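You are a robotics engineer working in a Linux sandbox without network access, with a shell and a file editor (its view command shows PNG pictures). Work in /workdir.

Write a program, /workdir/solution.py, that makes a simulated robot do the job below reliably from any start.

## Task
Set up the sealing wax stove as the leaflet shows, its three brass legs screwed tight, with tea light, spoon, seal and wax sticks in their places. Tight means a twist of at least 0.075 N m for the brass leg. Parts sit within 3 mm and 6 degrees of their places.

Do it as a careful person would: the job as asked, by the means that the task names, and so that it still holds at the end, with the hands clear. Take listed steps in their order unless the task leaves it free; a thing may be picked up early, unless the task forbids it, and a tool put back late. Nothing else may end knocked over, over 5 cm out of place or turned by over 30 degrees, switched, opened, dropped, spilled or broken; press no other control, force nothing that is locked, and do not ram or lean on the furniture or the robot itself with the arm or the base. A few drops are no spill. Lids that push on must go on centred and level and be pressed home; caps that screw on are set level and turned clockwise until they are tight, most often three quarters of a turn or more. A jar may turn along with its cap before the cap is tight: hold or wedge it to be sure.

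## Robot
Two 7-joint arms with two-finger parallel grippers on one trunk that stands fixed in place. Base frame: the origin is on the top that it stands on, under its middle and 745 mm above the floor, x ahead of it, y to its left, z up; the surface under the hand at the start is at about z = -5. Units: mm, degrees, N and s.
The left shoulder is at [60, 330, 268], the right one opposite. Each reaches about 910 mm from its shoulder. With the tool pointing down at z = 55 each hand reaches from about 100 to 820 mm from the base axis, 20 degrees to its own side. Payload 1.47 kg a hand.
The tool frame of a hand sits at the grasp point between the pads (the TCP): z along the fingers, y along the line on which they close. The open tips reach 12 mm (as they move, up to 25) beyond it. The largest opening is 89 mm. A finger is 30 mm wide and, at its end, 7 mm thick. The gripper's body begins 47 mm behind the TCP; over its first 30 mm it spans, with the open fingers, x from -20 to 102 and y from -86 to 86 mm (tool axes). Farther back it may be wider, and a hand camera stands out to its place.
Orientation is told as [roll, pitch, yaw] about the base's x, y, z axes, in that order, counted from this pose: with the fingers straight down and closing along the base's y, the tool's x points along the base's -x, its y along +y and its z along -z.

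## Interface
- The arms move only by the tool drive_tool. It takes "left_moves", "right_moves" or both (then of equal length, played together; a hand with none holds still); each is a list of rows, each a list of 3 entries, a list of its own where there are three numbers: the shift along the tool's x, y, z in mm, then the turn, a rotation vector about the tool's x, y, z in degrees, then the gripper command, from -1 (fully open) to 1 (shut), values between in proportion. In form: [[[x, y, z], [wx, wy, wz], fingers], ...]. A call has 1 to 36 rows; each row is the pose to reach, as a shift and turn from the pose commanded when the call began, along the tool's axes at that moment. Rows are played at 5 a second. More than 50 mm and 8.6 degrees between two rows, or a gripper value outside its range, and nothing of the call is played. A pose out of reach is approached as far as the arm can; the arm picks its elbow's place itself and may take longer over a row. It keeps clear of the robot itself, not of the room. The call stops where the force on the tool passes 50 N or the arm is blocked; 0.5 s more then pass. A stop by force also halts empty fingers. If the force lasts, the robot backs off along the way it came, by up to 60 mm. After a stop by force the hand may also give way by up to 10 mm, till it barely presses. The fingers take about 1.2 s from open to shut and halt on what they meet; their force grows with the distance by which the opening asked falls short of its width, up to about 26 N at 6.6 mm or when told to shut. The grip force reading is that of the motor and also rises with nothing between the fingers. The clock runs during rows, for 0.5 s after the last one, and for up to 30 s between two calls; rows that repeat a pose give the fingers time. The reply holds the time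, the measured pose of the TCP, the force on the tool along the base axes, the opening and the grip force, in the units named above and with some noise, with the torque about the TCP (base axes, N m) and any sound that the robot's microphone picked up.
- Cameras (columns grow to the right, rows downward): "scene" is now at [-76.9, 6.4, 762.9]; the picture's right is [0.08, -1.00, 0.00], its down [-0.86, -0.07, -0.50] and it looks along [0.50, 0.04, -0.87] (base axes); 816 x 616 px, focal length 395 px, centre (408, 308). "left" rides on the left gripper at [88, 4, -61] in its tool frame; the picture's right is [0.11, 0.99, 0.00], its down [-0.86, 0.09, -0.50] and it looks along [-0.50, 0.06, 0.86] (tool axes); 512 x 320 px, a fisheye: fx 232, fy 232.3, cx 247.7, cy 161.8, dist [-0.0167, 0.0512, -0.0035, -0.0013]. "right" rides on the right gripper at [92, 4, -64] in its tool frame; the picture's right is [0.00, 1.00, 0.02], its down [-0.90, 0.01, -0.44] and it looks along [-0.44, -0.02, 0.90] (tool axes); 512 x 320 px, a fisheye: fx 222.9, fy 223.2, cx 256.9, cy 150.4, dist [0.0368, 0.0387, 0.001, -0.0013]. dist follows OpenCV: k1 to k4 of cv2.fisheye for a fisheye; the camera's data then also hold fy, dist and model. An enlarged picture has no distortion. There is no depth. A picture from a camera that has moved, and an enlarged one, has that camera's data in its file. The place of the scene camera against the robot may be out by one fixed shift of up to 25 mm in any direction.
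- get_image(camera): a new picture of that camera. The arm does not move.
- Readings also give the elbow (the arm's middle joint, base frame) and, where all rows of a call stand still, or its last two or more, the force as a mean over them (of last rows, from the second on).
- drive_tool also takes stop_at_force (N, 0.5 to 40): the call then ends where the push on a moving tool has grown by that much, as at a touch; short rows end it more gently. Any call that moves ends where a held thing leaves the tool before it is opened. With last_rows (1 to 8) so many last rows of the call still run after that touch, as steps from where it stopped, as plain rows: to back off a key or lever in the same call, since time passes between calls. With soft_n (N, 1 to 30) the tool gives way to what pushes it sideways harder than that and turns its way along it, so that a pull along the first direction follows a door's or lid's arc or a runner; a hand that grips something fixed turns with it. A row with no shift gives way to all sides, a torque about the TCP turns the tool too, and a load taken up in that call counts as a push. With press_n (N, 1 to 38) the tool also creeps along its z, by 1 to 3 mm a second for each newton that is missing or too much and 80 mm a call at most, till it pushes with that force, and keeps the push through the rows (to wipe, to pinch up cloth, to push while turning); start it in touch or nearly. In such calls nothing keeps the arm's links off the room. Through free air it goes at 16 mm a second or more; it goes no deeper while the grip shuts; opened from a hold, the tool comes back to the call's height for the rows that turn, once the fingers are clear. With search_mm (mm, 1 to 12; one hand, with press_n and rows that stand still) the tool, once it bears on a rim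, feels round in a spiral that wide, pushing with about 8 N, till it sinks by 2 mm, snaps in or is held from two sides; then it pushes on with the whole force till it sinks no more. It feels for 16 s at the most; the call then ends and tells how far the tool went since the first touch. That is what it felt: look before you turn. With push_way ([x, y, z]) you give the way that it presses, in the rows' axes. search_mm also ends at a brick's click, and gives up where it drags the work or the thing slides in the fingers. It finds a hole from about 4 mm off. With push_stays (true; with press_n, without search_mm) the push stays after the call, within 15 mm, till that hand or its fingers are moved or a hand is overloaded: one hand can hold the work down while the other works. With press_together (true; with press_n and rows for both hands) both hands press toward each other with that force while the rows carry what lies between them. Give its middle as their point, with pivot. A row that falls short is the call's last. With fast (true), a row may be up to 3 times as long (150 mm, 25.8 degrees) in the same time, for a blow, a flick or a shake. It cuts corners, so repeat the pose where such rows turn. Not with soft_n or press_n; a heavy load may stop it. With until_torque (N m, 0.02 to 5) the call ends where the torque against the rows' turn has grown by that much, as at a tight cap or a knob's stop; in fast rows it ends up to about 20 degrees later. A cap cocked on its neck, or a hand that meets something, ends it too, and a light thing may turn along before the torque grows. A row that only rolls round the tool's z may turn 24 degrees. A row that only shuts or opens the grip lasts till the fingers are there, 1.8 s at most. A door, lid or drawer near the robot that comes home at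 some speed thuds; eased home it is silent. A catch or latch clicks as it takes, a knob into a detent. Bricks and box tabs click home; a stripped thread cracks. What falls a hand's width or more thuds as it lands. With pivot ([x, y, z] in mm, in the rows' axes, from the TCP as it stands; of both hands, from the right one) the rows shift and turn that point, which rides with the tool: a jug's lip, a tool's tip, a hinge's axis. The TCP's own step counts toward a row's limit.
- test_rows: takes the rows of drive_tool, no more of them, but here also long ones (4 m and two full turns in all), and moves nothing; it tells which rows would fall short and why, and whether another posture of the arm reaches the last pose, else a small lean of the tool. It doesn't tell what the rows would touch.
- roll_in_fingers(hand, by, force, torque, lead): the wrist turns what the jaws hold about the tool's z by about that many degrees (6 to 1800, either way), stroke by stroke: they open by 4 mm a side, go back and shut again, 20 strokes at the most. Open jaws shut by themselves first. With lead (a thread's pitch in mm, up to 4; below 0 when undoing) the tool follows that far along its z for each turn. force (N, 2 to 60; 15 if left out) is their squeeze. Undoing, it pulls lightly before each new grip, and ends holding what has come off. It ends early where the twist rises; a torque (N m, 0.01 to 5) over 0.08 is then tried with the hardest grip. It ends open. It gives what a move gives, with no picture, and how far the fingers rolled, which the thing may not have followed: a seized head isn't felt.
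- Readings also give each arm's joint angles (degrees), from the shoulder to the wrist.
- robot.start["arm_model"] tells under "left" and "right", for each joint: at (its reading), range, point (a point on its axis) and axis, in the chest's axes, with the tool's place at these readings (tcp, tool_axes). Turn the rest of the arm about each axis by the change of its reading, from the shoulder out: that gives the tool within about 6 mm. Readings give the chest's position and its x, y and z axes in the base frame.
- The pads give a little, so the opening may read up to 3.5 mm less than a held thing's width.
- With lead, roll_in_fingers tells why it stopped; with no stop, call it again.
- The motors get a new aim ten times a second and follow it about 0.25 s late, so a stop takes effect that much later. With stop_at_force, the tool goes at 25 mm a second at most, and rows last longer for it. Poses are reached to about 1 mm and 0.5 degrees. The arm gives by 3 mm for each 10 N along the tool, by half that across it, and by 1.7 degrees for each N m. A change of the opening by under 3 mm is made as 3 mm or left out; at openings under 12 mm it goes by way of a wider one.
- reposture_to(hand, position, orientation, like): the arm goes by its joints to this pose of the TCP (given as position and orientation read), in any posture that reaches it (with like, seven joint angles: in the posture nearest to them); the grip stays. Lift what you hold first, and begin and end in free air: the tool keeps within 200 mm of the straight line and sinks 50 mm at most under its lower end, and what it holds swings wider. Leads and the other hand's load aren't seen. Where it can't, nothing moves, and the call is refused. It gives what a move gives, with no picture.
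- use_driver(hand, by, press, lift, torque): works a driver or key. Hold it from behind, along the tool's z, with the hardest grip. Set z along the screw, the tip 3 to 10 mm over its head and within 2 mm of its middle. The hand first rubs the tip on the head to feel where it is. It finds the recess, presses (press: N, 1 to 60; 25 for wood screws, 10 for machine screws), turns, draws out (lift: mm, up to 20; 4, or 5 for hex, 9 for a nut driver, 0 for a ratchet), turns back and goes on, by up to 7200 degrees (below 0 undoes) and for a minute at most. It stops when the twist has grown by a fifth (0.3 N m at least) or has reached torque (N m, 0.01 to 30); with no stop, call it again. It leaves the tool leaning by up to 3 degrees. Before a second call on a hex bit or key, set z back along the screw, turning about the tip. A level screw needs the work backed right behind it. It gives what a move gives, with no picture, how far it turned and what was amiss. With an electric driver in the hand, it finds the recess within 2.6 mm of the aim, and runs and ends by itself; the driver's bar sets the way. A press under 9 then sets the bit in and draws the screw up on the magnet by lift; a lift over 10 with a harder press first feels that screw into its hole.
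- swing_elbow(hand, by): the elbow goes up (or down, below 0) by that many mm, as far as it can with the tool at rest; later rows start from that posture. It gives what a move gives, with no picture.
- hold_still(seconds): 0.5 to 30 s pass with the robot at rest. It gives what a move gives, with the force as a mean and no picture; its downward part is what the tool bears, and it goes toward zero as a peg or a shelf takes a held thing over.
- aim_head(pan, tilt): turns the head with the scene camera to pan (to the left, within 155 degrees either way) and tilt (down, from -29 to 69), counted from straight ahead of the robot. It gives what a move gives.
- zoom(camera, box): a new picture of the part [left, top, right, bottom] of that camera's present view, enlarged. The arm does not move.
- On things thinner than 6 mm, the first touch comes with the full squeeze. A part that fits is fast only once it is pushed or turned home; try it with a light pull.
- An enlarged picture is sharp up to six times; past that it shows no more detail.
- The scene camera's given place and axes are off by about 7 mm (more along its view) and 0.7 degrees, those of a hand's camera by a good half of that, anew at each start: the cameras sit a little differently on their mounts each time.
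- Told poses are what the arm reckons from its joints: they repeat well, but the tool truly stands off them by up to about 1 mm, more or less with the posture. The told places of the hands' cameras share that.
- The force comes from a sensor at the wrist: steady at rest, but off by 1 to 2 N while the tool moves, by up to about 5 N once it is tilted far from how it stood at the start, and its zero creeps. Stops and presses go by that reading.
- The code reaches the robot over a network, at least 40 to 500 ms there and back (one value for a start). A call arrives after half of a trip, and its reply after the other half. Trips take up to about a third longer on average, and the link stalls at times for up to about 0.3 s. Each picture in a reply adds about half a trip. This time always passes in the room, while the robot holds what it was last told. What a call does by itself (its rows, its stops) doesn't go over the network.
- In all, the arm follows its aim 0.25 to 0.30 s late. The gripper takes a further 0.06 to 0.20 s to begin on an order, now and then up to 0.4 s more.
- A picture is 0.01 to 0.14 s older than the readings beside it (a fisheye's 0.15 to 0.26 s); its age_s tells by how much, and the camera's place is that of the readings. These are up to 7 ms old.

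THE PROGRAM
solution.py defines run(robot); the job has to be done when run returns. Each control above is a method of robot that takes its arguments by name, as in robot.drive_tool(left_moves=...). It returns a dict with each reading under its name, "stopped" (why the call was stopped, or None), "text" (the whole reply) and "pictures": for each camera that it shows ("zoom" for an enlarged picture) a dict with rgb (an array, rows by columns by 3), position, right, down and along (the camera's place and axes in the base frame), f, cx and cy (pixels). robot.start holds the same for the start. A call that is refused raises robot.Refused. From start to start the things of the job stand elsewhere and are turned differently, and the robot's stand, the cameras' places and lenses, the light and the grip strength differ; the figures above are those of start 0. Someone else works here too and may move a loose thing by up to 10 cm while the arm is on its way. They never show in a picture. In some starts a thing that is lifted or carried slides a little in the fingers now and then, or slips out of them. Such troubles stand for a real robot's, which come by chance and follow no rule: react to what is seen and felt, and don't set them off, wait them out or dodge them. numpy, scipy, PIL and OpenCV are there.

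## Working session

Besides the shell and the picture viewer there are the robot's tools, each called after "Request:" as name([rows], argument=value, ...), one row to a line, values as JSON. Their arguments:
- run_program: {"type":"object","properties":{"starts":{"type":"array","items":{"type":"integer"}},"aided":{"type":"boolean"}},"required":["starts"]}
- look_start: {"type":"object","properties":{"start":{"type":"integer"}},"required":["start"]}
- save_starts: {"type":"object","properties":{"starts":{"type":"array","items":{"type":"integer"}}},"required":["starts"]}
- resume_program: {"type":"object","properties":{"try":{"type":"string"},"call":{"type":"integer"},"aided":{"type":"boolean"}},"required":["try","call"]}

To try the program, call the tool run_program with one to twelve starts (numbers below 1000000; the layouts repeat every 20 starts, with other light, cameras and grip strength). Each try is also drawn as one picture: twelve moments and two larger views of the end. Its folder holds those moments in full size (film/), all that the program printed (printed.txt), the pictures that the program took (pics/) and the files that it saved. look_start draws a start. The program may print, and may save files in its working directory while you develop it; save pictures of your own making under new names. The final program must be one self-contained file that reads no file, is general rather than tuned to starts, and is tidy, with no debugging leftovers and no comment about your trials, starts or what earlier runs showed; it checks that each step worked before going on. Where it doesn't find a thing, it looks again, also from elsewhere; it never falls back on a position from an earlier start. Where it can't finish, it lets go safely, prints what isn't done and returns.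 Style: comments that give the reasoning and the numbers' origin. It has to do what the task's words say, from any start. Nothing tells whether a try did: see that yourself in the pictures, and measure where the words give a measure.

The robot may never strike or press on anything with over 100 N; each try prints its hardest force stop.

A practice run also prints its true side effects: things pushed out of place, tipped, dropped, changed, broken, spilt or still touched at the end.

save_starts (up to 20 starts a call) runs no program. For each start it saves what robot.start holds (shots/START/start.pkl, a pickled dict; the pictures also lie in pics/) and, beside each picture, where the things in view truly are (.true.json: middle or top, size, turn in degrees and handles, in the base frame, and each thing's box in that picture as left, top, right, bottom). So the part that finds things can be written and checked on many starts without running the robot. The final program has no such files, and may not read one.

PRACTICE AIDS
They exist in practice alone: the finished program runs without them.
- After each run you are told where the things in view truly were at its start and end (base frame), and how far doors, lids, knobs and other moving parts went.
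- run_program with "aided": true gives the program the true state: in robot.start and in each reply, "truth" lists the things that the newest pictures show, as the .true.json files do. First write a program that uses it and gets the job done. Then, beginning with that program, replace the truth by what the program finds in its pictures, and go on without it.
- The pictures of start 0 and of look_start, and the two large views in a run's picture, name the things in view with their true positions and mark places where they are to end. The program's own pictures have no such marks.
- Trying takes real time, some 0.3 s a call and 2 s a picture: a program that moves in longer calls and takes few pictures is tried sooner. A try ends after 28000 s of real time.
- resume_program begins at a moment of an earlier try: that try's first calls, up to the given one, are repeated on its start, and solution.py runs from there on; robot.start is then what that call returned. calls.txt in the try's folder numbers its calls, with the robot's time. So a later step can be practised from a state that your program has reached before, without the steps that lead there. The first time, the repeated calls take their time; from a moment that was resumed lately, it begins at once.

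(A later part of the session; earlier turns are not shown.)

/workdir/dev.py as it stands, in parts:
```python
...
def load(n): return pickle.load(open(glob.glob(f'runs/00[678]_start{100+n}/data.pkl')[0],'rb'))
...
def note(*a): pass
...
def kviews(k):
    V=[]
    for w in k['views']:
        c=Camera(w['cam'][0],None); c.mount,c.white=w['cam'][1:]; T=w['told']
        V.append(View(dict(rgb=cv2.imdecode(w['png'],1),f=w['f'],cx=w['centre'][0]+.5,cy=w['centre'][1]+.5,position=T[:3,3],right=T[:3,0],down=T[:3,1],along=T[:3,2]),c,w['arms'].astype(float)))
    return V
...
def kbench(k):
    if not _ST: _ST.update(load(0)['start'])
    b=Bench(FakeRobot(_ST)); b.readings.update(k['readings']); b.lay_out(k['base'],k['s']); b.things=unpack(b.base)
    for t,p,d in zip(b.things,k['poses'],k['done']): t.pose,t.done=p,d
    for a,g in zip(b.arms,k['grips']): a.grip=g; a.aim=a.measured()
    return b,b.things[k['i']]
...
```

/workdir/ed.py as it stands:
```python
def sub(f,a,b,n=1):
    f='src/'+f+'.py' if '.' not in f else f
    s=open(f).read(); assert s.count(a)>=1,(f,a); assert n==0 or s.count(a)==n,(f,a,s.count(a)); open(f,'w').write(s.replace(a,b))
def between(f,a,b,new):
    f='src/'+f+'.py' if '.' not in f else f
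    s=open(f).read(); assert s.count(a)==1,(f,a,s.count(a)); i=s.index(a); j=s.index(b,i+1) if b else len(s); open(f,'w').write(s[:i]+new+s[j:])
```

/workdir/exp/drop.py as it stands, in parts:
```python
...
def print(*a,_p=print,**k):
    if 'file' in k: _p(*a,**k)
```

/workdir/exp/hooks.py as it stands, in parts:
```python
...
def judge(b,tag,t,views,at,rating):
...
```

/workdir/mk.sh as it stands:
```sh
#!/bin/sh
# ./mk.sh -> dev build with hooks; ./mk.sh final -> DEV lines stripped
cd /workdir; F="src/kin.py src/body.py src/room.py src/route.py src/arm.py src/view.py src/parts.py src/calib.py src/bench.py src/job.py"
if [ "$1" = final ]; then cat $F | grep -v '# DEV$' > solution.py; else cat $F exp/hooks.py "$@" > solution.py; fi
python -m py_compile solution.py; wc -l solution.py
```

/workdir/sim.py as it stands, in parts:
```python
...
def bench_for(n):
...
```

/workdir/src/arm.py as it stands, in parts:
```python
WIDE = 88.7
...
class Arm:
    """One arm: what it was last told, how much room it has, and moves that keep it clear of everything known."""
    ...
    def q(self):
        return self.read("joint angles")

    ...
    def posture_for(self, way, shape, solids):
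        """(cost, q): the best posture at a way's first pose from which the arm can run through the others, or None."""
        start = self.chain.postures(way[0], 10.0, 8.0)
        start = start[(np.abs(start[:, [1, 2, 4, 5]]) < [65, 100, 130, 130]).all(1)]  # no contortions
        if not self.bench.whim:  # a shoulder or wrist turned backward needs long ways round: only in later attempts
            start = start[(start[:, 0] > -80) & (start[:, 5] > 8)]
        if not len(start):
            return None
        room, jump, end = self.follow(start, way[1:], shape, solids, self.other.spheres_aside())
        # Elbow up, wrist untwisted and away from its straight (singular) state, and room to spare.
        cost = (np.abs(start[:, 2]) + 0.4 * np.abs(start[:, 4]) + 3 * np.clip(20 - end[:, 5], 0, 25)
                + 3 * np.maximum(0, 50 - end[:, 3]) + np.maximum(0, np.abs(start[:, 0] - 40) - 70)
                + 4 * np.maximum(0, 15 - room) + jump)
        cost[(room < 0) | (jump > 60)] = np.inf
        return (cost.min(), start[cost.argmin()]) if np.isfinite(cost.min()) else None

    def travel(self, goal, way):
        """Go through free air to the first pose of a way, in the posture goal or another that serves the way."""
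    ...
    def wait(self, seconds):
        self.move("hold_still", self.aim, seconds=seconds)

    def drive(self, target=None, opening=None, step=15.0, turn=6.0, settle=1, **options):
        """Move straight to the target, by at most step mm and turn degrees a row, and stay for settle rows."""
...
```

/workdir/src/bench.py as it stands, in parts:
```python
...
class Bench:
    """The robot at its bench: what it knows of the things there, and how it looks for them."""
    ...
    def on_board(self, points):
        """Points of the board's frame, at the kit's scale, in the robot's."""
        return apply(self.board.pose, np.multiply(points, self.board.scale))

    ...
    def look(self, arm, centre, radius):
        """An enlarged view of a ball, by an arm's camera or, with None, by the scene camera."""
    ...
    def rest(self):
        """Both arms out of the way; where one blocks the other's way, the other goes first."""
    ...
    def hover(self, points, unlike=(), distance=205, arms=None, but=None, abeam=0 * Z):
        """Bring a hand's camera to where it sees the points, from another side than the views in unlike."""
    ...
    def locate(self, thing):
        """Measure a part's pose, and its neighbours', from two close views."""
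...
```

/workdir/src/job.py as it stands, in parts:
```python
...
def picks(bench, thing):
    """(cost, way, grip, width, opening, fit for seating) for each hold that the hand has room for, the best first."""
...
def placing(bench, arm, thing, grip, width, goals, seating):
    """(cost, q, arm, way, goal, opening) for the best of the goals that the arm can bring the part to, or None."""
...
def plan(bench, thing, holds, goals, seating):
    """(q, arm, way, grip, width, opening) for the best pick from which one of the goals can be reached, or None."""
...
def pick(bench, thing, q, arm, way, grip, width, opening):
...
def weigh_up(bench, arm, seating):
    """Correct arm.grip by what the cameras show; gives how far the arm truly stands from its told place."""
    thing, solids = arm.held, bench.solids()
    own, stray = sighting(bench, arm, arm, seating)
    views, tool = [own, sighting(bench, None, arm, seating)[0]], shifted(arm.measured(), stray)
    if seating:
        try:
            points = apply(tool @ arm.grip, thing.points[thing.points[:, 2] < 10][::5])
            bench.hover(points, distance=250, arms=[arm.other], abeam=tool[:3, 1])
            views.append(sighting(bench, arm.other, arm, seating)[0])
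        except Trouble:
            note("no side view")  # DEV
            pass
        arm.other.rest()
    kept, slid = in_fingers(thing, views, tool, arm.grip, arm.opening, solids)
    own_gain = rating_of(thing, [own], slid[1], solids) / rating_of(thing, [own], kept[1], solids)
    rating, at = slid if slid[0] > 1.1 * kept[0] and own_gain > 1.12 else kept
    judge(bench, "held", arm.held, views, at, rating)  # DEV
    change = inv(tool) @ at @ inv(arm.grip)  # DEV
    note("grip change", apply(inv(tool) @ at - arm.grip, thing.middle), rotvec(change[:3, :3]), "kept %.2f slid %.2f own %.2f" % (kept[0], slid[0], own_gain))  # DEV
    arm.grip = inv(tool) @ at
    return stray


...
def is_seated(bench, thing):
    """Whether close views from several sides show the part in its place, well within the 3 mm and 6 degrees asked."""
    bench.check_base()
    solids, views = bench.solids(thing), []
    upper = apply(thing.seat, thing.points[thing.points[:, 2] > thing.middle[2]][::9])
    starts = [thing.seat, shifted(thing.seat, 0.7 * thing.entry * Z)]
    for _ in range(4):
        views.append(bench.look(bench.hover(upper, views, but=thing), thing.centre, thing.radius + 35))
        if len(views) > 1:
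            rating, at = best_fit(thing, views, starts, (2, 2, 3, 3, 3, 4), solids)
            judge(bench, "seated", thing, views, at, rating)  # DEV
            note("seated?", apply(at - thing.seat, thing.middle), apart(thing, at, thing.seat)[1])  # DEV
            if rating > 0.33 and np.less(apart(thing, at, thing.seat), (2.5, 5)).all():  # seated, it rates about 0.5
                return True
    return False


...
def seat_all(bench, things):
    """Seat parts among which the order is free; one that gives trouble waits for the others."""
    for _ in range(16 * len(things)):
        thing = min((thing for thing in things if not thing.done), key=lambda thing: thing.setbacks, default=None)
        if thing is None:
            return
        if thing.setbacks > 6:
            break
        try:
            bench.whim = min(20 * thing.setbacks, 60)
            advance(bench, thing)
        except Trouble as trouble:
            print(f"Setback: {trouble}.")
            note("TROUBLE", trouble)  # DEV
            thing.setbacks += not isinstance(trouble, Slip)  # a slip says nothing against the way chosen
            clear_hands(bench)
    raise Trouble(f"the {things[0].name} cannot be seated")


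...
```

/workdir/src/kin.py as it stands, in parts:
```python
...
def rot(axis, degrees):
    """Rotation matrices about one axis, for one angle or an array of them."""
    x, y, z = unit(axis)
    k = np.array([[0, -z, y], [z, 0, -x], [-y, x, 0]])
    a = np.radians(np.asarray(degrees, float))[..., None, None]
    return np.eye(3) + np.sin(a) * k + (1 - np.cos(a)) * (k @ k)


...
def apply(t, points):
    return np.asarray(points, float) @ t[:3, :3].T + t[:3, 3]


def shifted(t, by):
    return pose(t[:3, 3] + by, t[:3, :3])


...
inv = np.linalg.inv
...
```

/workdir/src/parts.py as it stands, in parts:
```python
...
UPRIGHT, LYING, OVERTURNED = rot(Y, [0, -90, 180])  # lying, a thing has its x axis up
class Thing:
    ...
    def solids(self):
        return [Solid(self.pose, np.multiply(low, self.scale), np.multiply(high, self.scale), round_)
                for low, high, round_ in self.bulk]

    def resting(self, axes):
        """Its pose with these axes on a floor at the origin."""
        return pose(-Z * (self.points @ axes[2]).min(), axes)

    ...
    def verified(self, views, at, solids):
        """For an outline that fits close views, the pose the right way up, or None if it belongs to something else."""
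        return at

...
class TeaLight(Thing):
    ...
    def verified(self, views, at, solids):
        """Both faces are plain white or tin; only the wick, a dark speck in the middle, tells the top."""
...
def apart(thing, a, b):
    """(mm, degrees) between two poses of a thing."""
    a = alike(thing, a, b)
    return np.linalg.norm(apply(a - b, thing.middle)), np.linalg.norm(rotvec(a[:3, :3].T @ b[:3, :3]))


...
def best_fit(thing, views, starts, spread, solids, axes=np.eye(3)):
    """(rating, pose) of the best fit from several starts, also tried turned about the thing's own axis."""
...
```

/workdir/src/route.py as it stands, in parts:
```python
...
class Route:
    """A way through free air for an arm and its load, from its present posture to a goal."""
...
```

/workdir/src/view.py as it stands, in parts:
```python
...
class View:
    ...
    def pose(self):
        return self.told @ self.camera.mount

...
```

```bash
cd /workdir && for n in 241 243 253; do grep -B4 -A3 "TROUBLE no clear way" runs/026_start$n/log.txt | grep -v "hold_\|true slide\|grip change" | cut -c1-190; done | head -40; echo; grep -B7 "TROUBLE the right arm does not" runs/026_start256/log.txt | cut -c1-200 | uniq | head -24
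```

```text
    956 drive r 2047.8 [345.5, 13.0, 136.1] [-9.8, 45.6, -95.1] F [0.2, 0.3, -1.0] [0.03, 0.04, 0.02] w 38.8 26.6 q7 -115.6   
    957 drive r 2048.8 [345.4, 12.9, 135.8] [-9.9, 45.6, -95.2] F [0.2, 0.1, -0.9] [0.04, 0.04, 0.01] w 38.8 26.5 q7 -115.6   
    958 drive r 2050.3 [349.0, -16.8, 188.5] [-9.9, 45.6, -95.2] F [0.1, 0.2, -1.1] [0.05, 0.03, 0.01] w 38.8 26.3 q7 -104.5   
#958 put spoon False [453.6  188.69  33.43] [   0.    8. -140.] open 54.94 q [54.8  38.08 -1.89 88.84 -0.96 45.31 14.  ]
#958 TROUBLE no clear way for the right arm
#959 base [ 0.05  0.54 -0.  ] 0.70
#963 [77] held spoon 0.63 [344.2 -27.3 146.4] tilt 46.6 err [ 0.2 -0.3 -0.6] tt 46
--
    1321 drive l 2680.4 [336.7, -109.7, 47.0] [-0.8, -0.4, -97.2] F [1.3, -1.3, 0.2] [0.21, 0.19, 0.0] w 10.0 27.8 q7 140.1   
    1322 drive l 2681.4 [336.7, -109.6, 46.8] [-0.8, -0.4, -97.2] F [1.3, -1.4, 0.3] [0.22, 0.18, 0.0] w 10.0 28.1 q7 140.1   
    1323 drive l 2683.2 [339.2, -110.1, 111.5] [-0.8, -0.4, -97.2] F [0.8, -1.2, 0.4] [0.2, 0.11, 0.0] w 10.0 28.2 q7 139.8   
#1323 put blue wax stick False [ 195.82 -113.55   61.17] [171.9   90.    14.13] open 26.20 q [ 66.11  48.63  43.67 118.37 -94.01 121.97 159.  ]
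#1323 TROUBLE no clear way for the left arm
#1324 base [ 0.04  0.36 -0.  ] 0.65
#1328 [108] held blue wax stick 0.66 [ 335.8 -132.5   89.9] tilt 90.1 err [-0.2  0.5 -0.1] tt 90
    1174 drive l 2351.3 [268.7, -182.2, 58.8] [0.1, -0.4, 96.0] F [-1.4, 1.1, -0.6] [-0.2, -0.23, 0.01] w 22.7 23.4 q7 -15.1   
    1175 drive l 2352.3 [268.7, -182.2, 58.6] [0.1, -0.4, 96.0] F [-1.4, 1.4, -0.7] [-0.24, -0.23, 0.01] w 22.7 23.6 q7 -15.1   
    1176 drive l 2354.1 [267.9, -182.3, 123.8] [0.1, -0.4, 96.0] F [-1.6, 1.4, -0.8] [-0.23, -0.26, 0.02] w 22.7 23.2 q7 -15.1   
#1176 put seal False [ 191.44 -146.31   62.19] [175.18  90.     2.9 ] open 38.53 q [ 70.14  50.49  40.43 111.46 -95.4  120.69 155.  ]
#1176 TROUBLE no clear way for the left arm
#1177 base [ 0.36  0.52 -0.  ] 0.68
#1181 [74] held seal 0.47 [ 265.7 -162.2  106.2] tilt 90.3 err [-0.3 -0.2  0.2] tt 90
    1124 drive l 2487.2 [172.4, -152.1, 58.5] [0.2, -0.3, 0.9] F [-0.6, 1.1, -0.6] [-0.18, -0.11, -0.01] w 24.0 18.6 q7 -91.8   
    1125 drive l 2488.2 [172.5, -152.1, 58.4] [0.2, -0.3, 0.9] F [-0.6, 1.2, -0.8] [-0.18, -0.1, -0.01] w 24.0 19.5 q7 -91.8   
    1126 drive l 2490.1 [173.0, -151.5, 123.9] [0.1, -0.3, 0.9] F [-0.6, 1.1, -0.3] [-0.18, -0.1, -0.01] w 24.0 19.1 q7 -95.7   
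#1126 put seal False [ 181.77 -127.04   64.09] [179.06  90.    -0.5 ] open 39.88 q [ 64.83  52.95  48.16 114.93 -96.86 126.83 157.  ]
#1126 TROUBLE no clear way for the left arm
#1127 base [-1.46  0.34 -0.  ] 0.45
#1131 [84] held seal 0.40 [ 194.6 -150.9  107.9] tilt 89.9 err [-0.4  0.1 -1.1] tt 90

    105 drive r 242.3 [107.0, -98.9, 109.2] [17.4, 0.4, -128.7] F [0.0, -0.3, 0.0] [0.05, 0.02, 0.03] w 29.9 0.1 q7 39.3   
    106 drive r 247.1 [89.0, -97.5, 139.0] [27.1, 25.1, -134.7] F [-0.2, -0.3, 0.0] [0.03, 0.0, 0.03] w 29.9 0.0 q7 71.3   
#106 replan [ 72.2 -39.   41.7 164.7 -10.7  59.9  71.3] [128.91  -7.93   3.27 168.19 -54.77  74.37 146.  ]
#106 TROUBLE the right arm does not keep to its way
--
    345 drive r 830.3 [111.7, -146.8, 68.6] [31.0, 14.2, -147.5] F [0.5, 0.0, 0.3] [0.01, 0.09, -0.02] w 19.2 0.0 q7 78.4   
#345 replan [ 64.5 -22.7  38.3 167.3 -12.4  55.4  78.4] [126.65  -8.27   8.59 168.59 -53.07  74.21 146.  ]
    346 drive r 835.4 [106.6, -153.9, 77.1] [37.0, 33.8, -139.7] F [0.6, 0.1, 0.6] [0.01, 0.15, -0.04] w 19.2 0.1 q7 101.8   
#346 replan [ 68.  -23.3  54.5 168.9 -20.4  59.4 101.8] [126.65  -8.27   8.59 168.59 -53.07  74.21 146.  ]
#346 TROUBLE the right arm does not keep to its way
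--
    397 drive r 954.3 [68.1, -103.7, 134.5] [-8.9, 25.9, 153.6] F [0.7, 0.5, 0.5] [-0.08, 0.16, -0.05] w 30.4 0.0 q7 114.3   
#397 replan [ 61.6 -52.1  52.9 165.5  14.6  61.2 114.3] [114.92  -9.36  18.57 168.17 -51.92  72.21 143.5 ]
    398 drive r 959.4 [80.3, -138.4, 117.0] [6.6, 42.8, -178.7] F [0.8, 0.4, 0.5] [-0.04, 0.17, -0.07] w 30.4 0.0 q7 107.6   
#398 replan [ 66.1 -48.5  63.7 167.5   5.6  64.  107.6] [114.92  -9.36  18.57 168.17 -51.92  72.21 143.5 ]
#398 TROUBLE the right arm does not keep to its way
--
#1361 replan [ 82.6  56.5 -27.1  60.2  -5.5 101.8 132.6] [ 85.97  58.34 -34.07  59.93  -0.5  101.85 129.5 ]
    1362 drive r 2834.8 [351.9, 123.0, 113.5] [6.2, 44.0, 110.1] F [-0.7, 1.2, 0.1] [-0.17, -0.09, 0.06] w 26.9 0.0 q7 132.6   
#1362 replan [ 82.6  56.5 -27.1  60.2  -5.5 101.8 132.6] [ 85.97  58.34 -34.07  59.93  -0.5  101.85 129.5 ]
    1363 drive r 2836.7 [351.9, 123.0, 113.5] [6.2, 44.0, 110.1] F [-0.8, 1.3, 0.1] [-0.16, -0.09, 0.06] w 26.9 0.1 q7 132.6   
#1363 replan [ 82.6  56.5 -27.1  60.2  -5.5 101.8 132.6] [ 85.97  58.34 -34.07  59.93  -0.5  101.85 129.5 ]
    1364 drive r 2838.5 [351.9, 123.0, 113.5] [6.2, 44.0, 110.1] F [-0.8, 1.2, 0.1] [-0.16, -0.09, 0.06] w 26.9 0.1 q7 132.6   
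#1364 replan [ 82.6  56.5 -27.1  60.2  -5.5 101.8 132.6] [ 85.97  58.34 -34.07  59.93  -0.5  101.85 129.5 ]
```

```bash
cd /workdir && cat > e.py <<'E'
from ed import *
J='src/job.py'
sub('src/arm.py','''        # Elbow up, wrist untwisted and away from its straight (singular) state, and room to spare.''','''        # Elbow up and neither straight nor folded, wrist untwisted and not straight (singular), and room to spare.''')
sub('src/arm.py',"                + 4 * np.maximum(0, 15 - room) + jump)","                + 8 * np.maximum(0, start[:, 3] - 155) + 4 * np.maximum(0, 15 - room) + jump)")
sub(J,'''            if rating > 0.33 and np.less(apart(thing, at, thing.seat), (2.5, 5)).all():  # seated, it rates about 0.5
                return True
''','''            at = thing.verified(views, at, solids) if rating > 0.33 else None  # seated, it rates about 0.5
            if at is not None and np.less(apart(thing, at, thing.seat), (2.5, 5)).all():
                return True
''')
sub(J,"range(16 * len(things))","range(24 * len(things))")
sub(J,"thing.setbacks > 6","thing.setbacks > 9")
sub(J,'''        try:
            points = apply(tool @ arm.grip, thing.points[thing.points[:, 2] < 10][::5])''','''        with suppress(Trouble):  # the other hand sees best how it leans between the pads, where it has room to look
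            points = apply(tool @ arm.grip, thing.points[thing.points[:, 2] < 10][::5])''')
sub(J,'''        except Trouble:
            note("no side view")  # DEV
            pass
''','')
E
python e.py; cat > y8.py <<'E'
from dev import *
D=pickle.load(open('tea.pkl','rb')); o=[]
for k in D:
    if k['tag']!='seated': continue
    b,t=kbench(k); V=kviews(k); S=b.solids(t); r,at=best_fit(t,V,[t.seat,shifted(t.seat,5*Z)],(2,2,3,3,3,4),S); a=t.verified(V,at,S)
    o.append('%s:%.2f/%s/%d'%(k['run'][-3:],r,'None' if a is None else '%.0f'%apart(t,a,t.seat)[1],k['truth']['tilt']))
print(*o)
E
python y8.py; python sim.py layouts "range(20)" | cut -c1-200
```

```text
121:0.52/0/0 123:0.44/1/0 124:0.51/0/0 124:0.49/1/0 124:0.47/1/0 126:0.49/1/0 127:0.47/1/0 128:0.48/1/0 130:0.49/1/0 133:0.48/0/0 136:0.47/0/0 139:0.52/1/0 220:0.53/0/0 222:0.49/1/0 224:0.50/2/0 225:0.50/0/0 228:0.49/0/0 229:0.47/0/0 231:0.45/1/0 232:0.53/0/0 235:0.44/0/0 237:0.53/1/0 238:0.53/0/0 241:0.55/179/180 243:0.50/0/0 247:0.52/0/0 260:0.51/0/0 271:0.45/1/0
0 35s n276 room22  legL28>45@83 legL16>76@125 legL26>62@120 spoR2>0@119
1 23s n220 room11 ['brass leg'] legL62>45@77 legL28>62@86 redR25>25@111 bluR24>25@111
2 32s n285 room17  legL59>29@80 legR26>62@123 legR45>45@88 spoR1>0@149 redR25>25@121 bluR24>24@121
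3 23s n227 room8 ['brass leg'] legL59>29@75 legR28>62@117 redR25>25@115 bluR24>24@115
4 29s n269 room14  legL62>29@80 legL30>62@93 legL47>45@142 rinL8>0@120 redR25>25@120 bluR24>24@120
5 23s n234 room20 ['brass leg'] legL59>29@78 legR46>45@319 rinL8>0@118 spoL16>7@119 redR25>25@118
6 39s n281 room10 ['brass leg'] legR1>0@95lie legL59>29@75 legR45>45@110 spoR2>0@113 bluR24>24@113
7 33s n307 room33  legL45>45@88 legL61>29@69 legL46>45@87 spoR8>7@124 spoL7>0@121 bluR25>24@121
8 33s n292 room7 ['brass leg'] !replan legL27>62@89 legR44>45@193 rinL8>0@114 spoR8>0@114 seaL45>45@190lie seaL65>25@149 !replan redR25>25@114 bluR24>25@114
9 36s n265 room15 ['seal'] legL59>29@80 legR28>62@123 legR13>14@118lie legR27>62@123 redR24>24@121 bluR24>25@121
10 41s n274 room15 ['spoon'] legL27>28@95lie legL44>45@117 legL61>29@81 legL44>45@119 redR25>25@123
11 37s n291 room22  legL62 !replan !replan !replan !replan !replan !the left arm does not keep to its way legR47>45@89 legL28>62@113 legR62>29@151 spoR7>0@121
12 34s n337 room8  legL27>28@91lie legL59>29@75 seaL25>25@106 legR60>29@279 legR27>62@118 spoL16>8@116 redR24>25@116 bluR25>25@116
13 22s n267 room10  legL29>62@76 legR27>62@116 legR47>45@144 rinL14>0@115 spoR7>8@115 seaR25>24@115 redR25>24@115 bluR24>24@115
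14 29s n301 room14  legR20>76@266 legL60>29@81 legL59>29@80 spoR8>0@121 redR24>24@121 bluR25>24@121
15 26s n280 room18  legL59>29@72 legL45>45@69 legR21>76@118 spoL16>7@113 redR25>25@116 bluR24>24@113
16 43s n260 room11 ['brass leg'] legL44>45@89 legR63 !replan !replan !replan !replan !replan !the right arm does not keep to its way legR63 !replan !replan !replan !replan !replan !the right arm does 
17 25s n272 room23  legL26>62@96 legL29>62@149 legR28>62@149 spoR33>24@147 redR24>25@120 bluR24>24@120
18 30s n285 room13  legL59>29@80 legR28>62@123 legR29>62@121 spoR16>7@149 redR24>25@121 bluR24>24@121
19 25s n286 room8  legL62>29@62 legR26>62@117 legL44>45@83 spoR7>8@115 redR25>25@115
```

```bash
cd /workdir; cat > y9.py <<'E'
from sim import *
import sim
def n2(*a):
    if a[0] in('TROUBLE','replan','pick'): print(*a)
dev.note=n2
_r=Route.reposture; _g=Route.glide
def rp(s,q,t):
    o=_r(s,q,t); print('   rep',q.round(),o) if V else 0; return o
def gl(s,l,q,t):
    o=_g(s,l,q,t); print('   glide',s.arm.q.round(),o) if V else 0; return o
Route.reposture=rp; Route.glide=gl; V=0
r,b=bench_for(int(sys.argv[1])); b.rest(); T=b.things
print([t.centre for t in T[:3]])
try: dev.seat_all(b,T[:3])
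except Trouble as e: print(e)
E
python y9.py 16 | uniq | cut -c1-170 | head -40
```

```text
[array([239.06,  93.03,  18.1 ]), array([ 160.52, -109.96,   10.69]), array([3000.  ,    0.  ,   26.41])]
pick brass leg left [254.7   85.25  41.43] [ -0.    44.58 -26.43] open 30.672926249391466 q [  33.6    19.96    8.81  114.83    8.6    88.62 -167.  ]
pick brass leg left [320.75  29.    55.31] [ 0. -0.  5.] open 30.672926249391466 q [  48.49   -8.34    0.64  138.2     0.12   50.15 -126.  ]
pick brass leg right [ 136.71 -114.8    26.78] [  29.33   59.73 -132.91] open 19.172926249391466 q [119.87  -8.62  14.48 168.37 -52.46  73.38 145.  ]
replan [ 63.6  -27.9   38.58 168.91 -10.72  57.16  76.11] [119.87  -8.62  14.48 168.37 -52.46  73.38 145.  ]
TROUBLE the right arm does not keep to its way
pick brass leg right [ 143.43 -111.55   29.13] [  29.33   59.73 -132.91] open 30.672926249391466 q [111.33  -9.6   21.35 169.1  -53.39  71.77 144.  ]
replan [ 62.23 -28.31  38.92 169.25 -12.13  56.47  76.5 ] [111.33  -9.6   21.35 169.1  -53.39  71.77 144.  ]
TROUBLE the right arm does not keep to its way
pick brass leg left [ 145.57 -110.19   31.09] [-16.73 -30.93  29.99] open 22.672926249391466 q [ 94.66   7.53   1.98 131.22 -44.18  54.94 -27.5 ]
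pick brass leg left [ 200.93 -268.22   55.31] [   0.   -0. -100.] open 30.672926249391466 q [ 79.52  31.51  -3.58  85.29   2.1   63.27 155.5 ]
```

```bash
cd /workdir && cat > e.py <<'E'
from ed import *
between('src/arm.py','''        if not self.bench.whim:''','''        if not len(start):''','''        if not self.bench.whim:  # a backward shoulder or wrist, or a fully folded elbow, is hard to get into
            start = start[(start[:, 0] > -80) & (start[:, 3] < 164) & (start[:, 5] > 8)]
''')
E
python e.py; python sim.py layouts "range(20)" | grep -n '!\|lie' | cut -c1-200; python y9.py 11 | uniq | cut -c1-170 | head -6
```

```text
7:6 37s n274 room10 ['brass leg'] legR1>0@95lie legL59>29@75 legR45>45@110 spoR2>0@113 redL0>0@143 bluR24>24@113
9:8 29s n283 room6 ['brass leg'] !replan legL27>62@89 legR31>62@234 !replan rinL8>0@114 spoR8>0@114 seaL45 !replan>45@190lie seaL65>25@149 redR25>25@114 bluR24>25@114
10:9 33s n266 room15 ['seal'] legL59>29@80 legR28>62@123 legR13>14@118lie legR27>62@123 redR24>24@121 bluR24>25@121
11:10 38s n278 room15 ['spoon'] legL27>28@95lie legL44>45@117 legL61>29@81 legL44>45@119 redR25>25@123
12:11 34s n294 room22  legL62 !replan !replan !replan !replan !replan !the left arm does not keep to its way legR47>45@89 legL28>62@113 legR30>62@97 spoR7>0@121
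13:12 31s n346 room8  legL27>28@91lie legR14>76@222 seaL25>25@106 legR60>29@247 legR27>62@118 spoL16>8@116 redR24>25@116 bluR25>25@116
17:16 36s n253 room17 ['brass leg'] legL44>45@89 legL3>14@109lie legR59>29@112 spoR17>24@122 seaR24>24@124 redR26>24@122 bluR24>25@122
[array([300.91, 202.84,  17.39]), array([217.75,  91.23,  17.33]), array([172.71,  73.86,   5.26])]
pick brass leg left [286.12 194.42  37.37] [   0.     62.26 -150.36] open 30.517078328688708 q [ 97.54  -6.33 -12.96 163.82 -58.25  74.14 159.5 ]
replan [ 25.78 -13.12  60.36 165.11 -50.38  64.26 153.  ] [ 97.54  -6.33 -12.96 163.82 -58.25  74.14 159.5 ]
replan [ 25.78 -13.13  60.35 165.11 -50.37  64.25 152.99] [ 97.54  -6.33 -12.96 163.82 -58.25  74.14 159.5 ]
replan [ 25.79 -13.14  60.34 165.12 -50.37  64.24 152.98] [ 97.54  -6.33 -12.96 163.82 -58.25  74.14 159.5 ]
replan [ 25.8  -13.16  60.34 165.12 -50.37  64.22 152.97] [ 97.54  -6.33 -12.96 163.82 -58.25  74.14 159.5 ]
```

```bash
cd /workdir && sed -i 's/(start\[:, 3\] < 164)/(start[:, 3] < 161)/' src/arm.py && cat > exp/drop.py <<'E'

_approach=Arm.approach
def RNG(arm): return STATE.setdefault('rng',np.random.default_rng(int(arm.bench.arms[0].camera.lens['rgb'].sum())))
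def let_go(arm):
    t=arm.held; w=arm.opening; arm.held=None; arm.drive(opening=min(w+6,WIDE)); arm.wait(1); arm.held=t; arm.drive(opening=max(w-11,0))
def approach(arm, above, near):
    t=arm.held; rng=RNG(arm)
    P={Leg:0,TeaLight:.9,Ring:.45,Spoon:.85,Seal:0,Stick:0}
    if t and np.linalg.norm((near@arm.grip-t.seat)[:2,3])<3 and not getattr(t,'dropped',0):
        t.dropped=1
        if rng.random()<P[type(t)]:
            off=rng.normal(0,15,2); note('DROP',t.name,off); arm.drive(shifted(above,[*off,0])); let_go(arm)
    _approach(arm, above, near)
Arm.approach=approach
def drop_far(b,t):
    rng=RNG(b.arms[0]); F=pose(b.on_board((0,20,-34)),b.board.pose[:3,:3]); b.locate(t); H=picks(b,t)
    for _ in range(6):
        if rng.random()<.55: G=[(h,F@pose((rng.uniform(-200,200),163,h),rot(Z,a))@t.resting(LYING)) for a in(0,180) for h in(35,50,70,100)]
        else:
            p=rng.choice([(-320,rng.uniform(-150,150)),(rng.uniform(-320,320),-155),(rng.uniform(-320,320),-155)]); a=rng.uniform(0,180)
            G=[(h,F@pose((*p,h),rot(Z,a+c))@t.resting(LYING)) for c in(0,180) for h in(50,70)]
        c=plan(b,t,H,G,False)
        if c:
            pick(b,t,*c); arm=c[1]; _,q,_,way,goal,_=placing(b,arm,t,arm.grip,c[4],G,False); arm.travel(q,way); arm.approach(way[0],way[2])
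            note('DROP',t.name,apply(inv(F),goal[:3,3]))
            try: let_go(arm)
            finally: arm.drive(way[0])
_advance=advance
def advance(b,t):
    if type(t) in(Seal,Stick): t.done=t.skipped=True; return
    if type(t) is Leg and not STATE.get('far'): STATE['far']=1; drop_far(b,t)
    try: _advance(b,t)
    except Trouble as e:
        if t.setbacks>(1 if 'nowhere' in str(e) or 'clearly' in str(e) else 5):
            note('SKIP',t.name); V=[]
            for _ in range(3): V.append(b.look(b.hover(t.seat[None,:3,3],V),t.seat[:3,3],110))
            judge(b,'skip',t,V,t.seat,0.)
            raise RuntimeError('skip')
        raise
_still=still_seated
def still_seated(b,t): return getattr(t,'skipped',0) or _still(b,t)
_mb=Bench.move_base
def mb(b,by):
    K=[(t,t.pose) for t in b.things if getattr(t,'skipped',0)]; _mb(b,by)
    for t,p in K: t.pose=p
Bench.move_base=mb
def print(*a,_p=print,**k):
    if 'file' in k: _p(*a,**k)
E
./mk.sh exp/drop.py; python sim.py layouts "[11,16,8,12]" | cut -c1-200
```

```text
2270 solution.py
11 38s n285 room22  legR47>45@242 legR47>45@307 legL28>62@83 spoR7>0@121 redR25>24@121
16 46s n253 room17 ['brass leg'] legL44>45@89 legL3>14@109lie legR59>29@112 spoR17>24@122 seaR24>24@124 redR26>24@122 bluR24>25@122
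8 45s n314 room7 ['brass leg'] !replan legL27>62@89 legR0 !replan !replan>0@114 legR31>62@318 !replan rinL33>25@77 spoR8>0@114 seaL45>45@190lie seaL65>25@149 redR25>25@114 bluR24>25@114
12 45s n338 room8  legL27>28@91lie legR14>76@222 seaL25>25@106 legR60>29@306 legR27>62@118 spoL16>8@116 redR24>25@116 bluR25>25@116
```

```bash
cd /workdir && cat > e.py <<'E'
from ed import *
between('src/arm.py','''        if not self.bench.whim:''','''        if not len(start):''','''        if not self.bench.whim:
            # Hard to get into: a backward shoulder or wrist, and a twisted wrist on a fully folded elbow.
            start = start[(start[:, 0] > -80) & (start[:, 5] > 8) & ((start[:, 3] < 161) | (np.abs(start[:, 4]) < 35))]
''')
E
python e.py; ./mk.sh exp/drop.py; python sim.py layouts "[11,16,8,12]" | cut -c1-200
```

```text
2271 solution.py
11 42s n281 room22  legR47>45@272 legR47>45@248 legL28>62@83 spoR7>0@121
16 40s n259 room17 ['brass leg'] legL44>45@89 legL3>14@109lie legR59>29@112 spoR17>24@122 seaR24>24@124 redR26>24@122 bluR24>25@122
8 41s n291 room7 ['brass leg'] !replan legL27>62@89 legR27>62@151 rinL8>0@114 spoR8>0@114 seaL45 !replan>45@190lie seaL65>25@149 redR25>25@114 bluR24>25@114
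12 50s n335 room8  legL27>28@91lie legL59>29@75 seaL25>25@106 legR60>29@317 legR27>62@118 spoL16>8@116 redR24>25@116 bluR25>25@116
```

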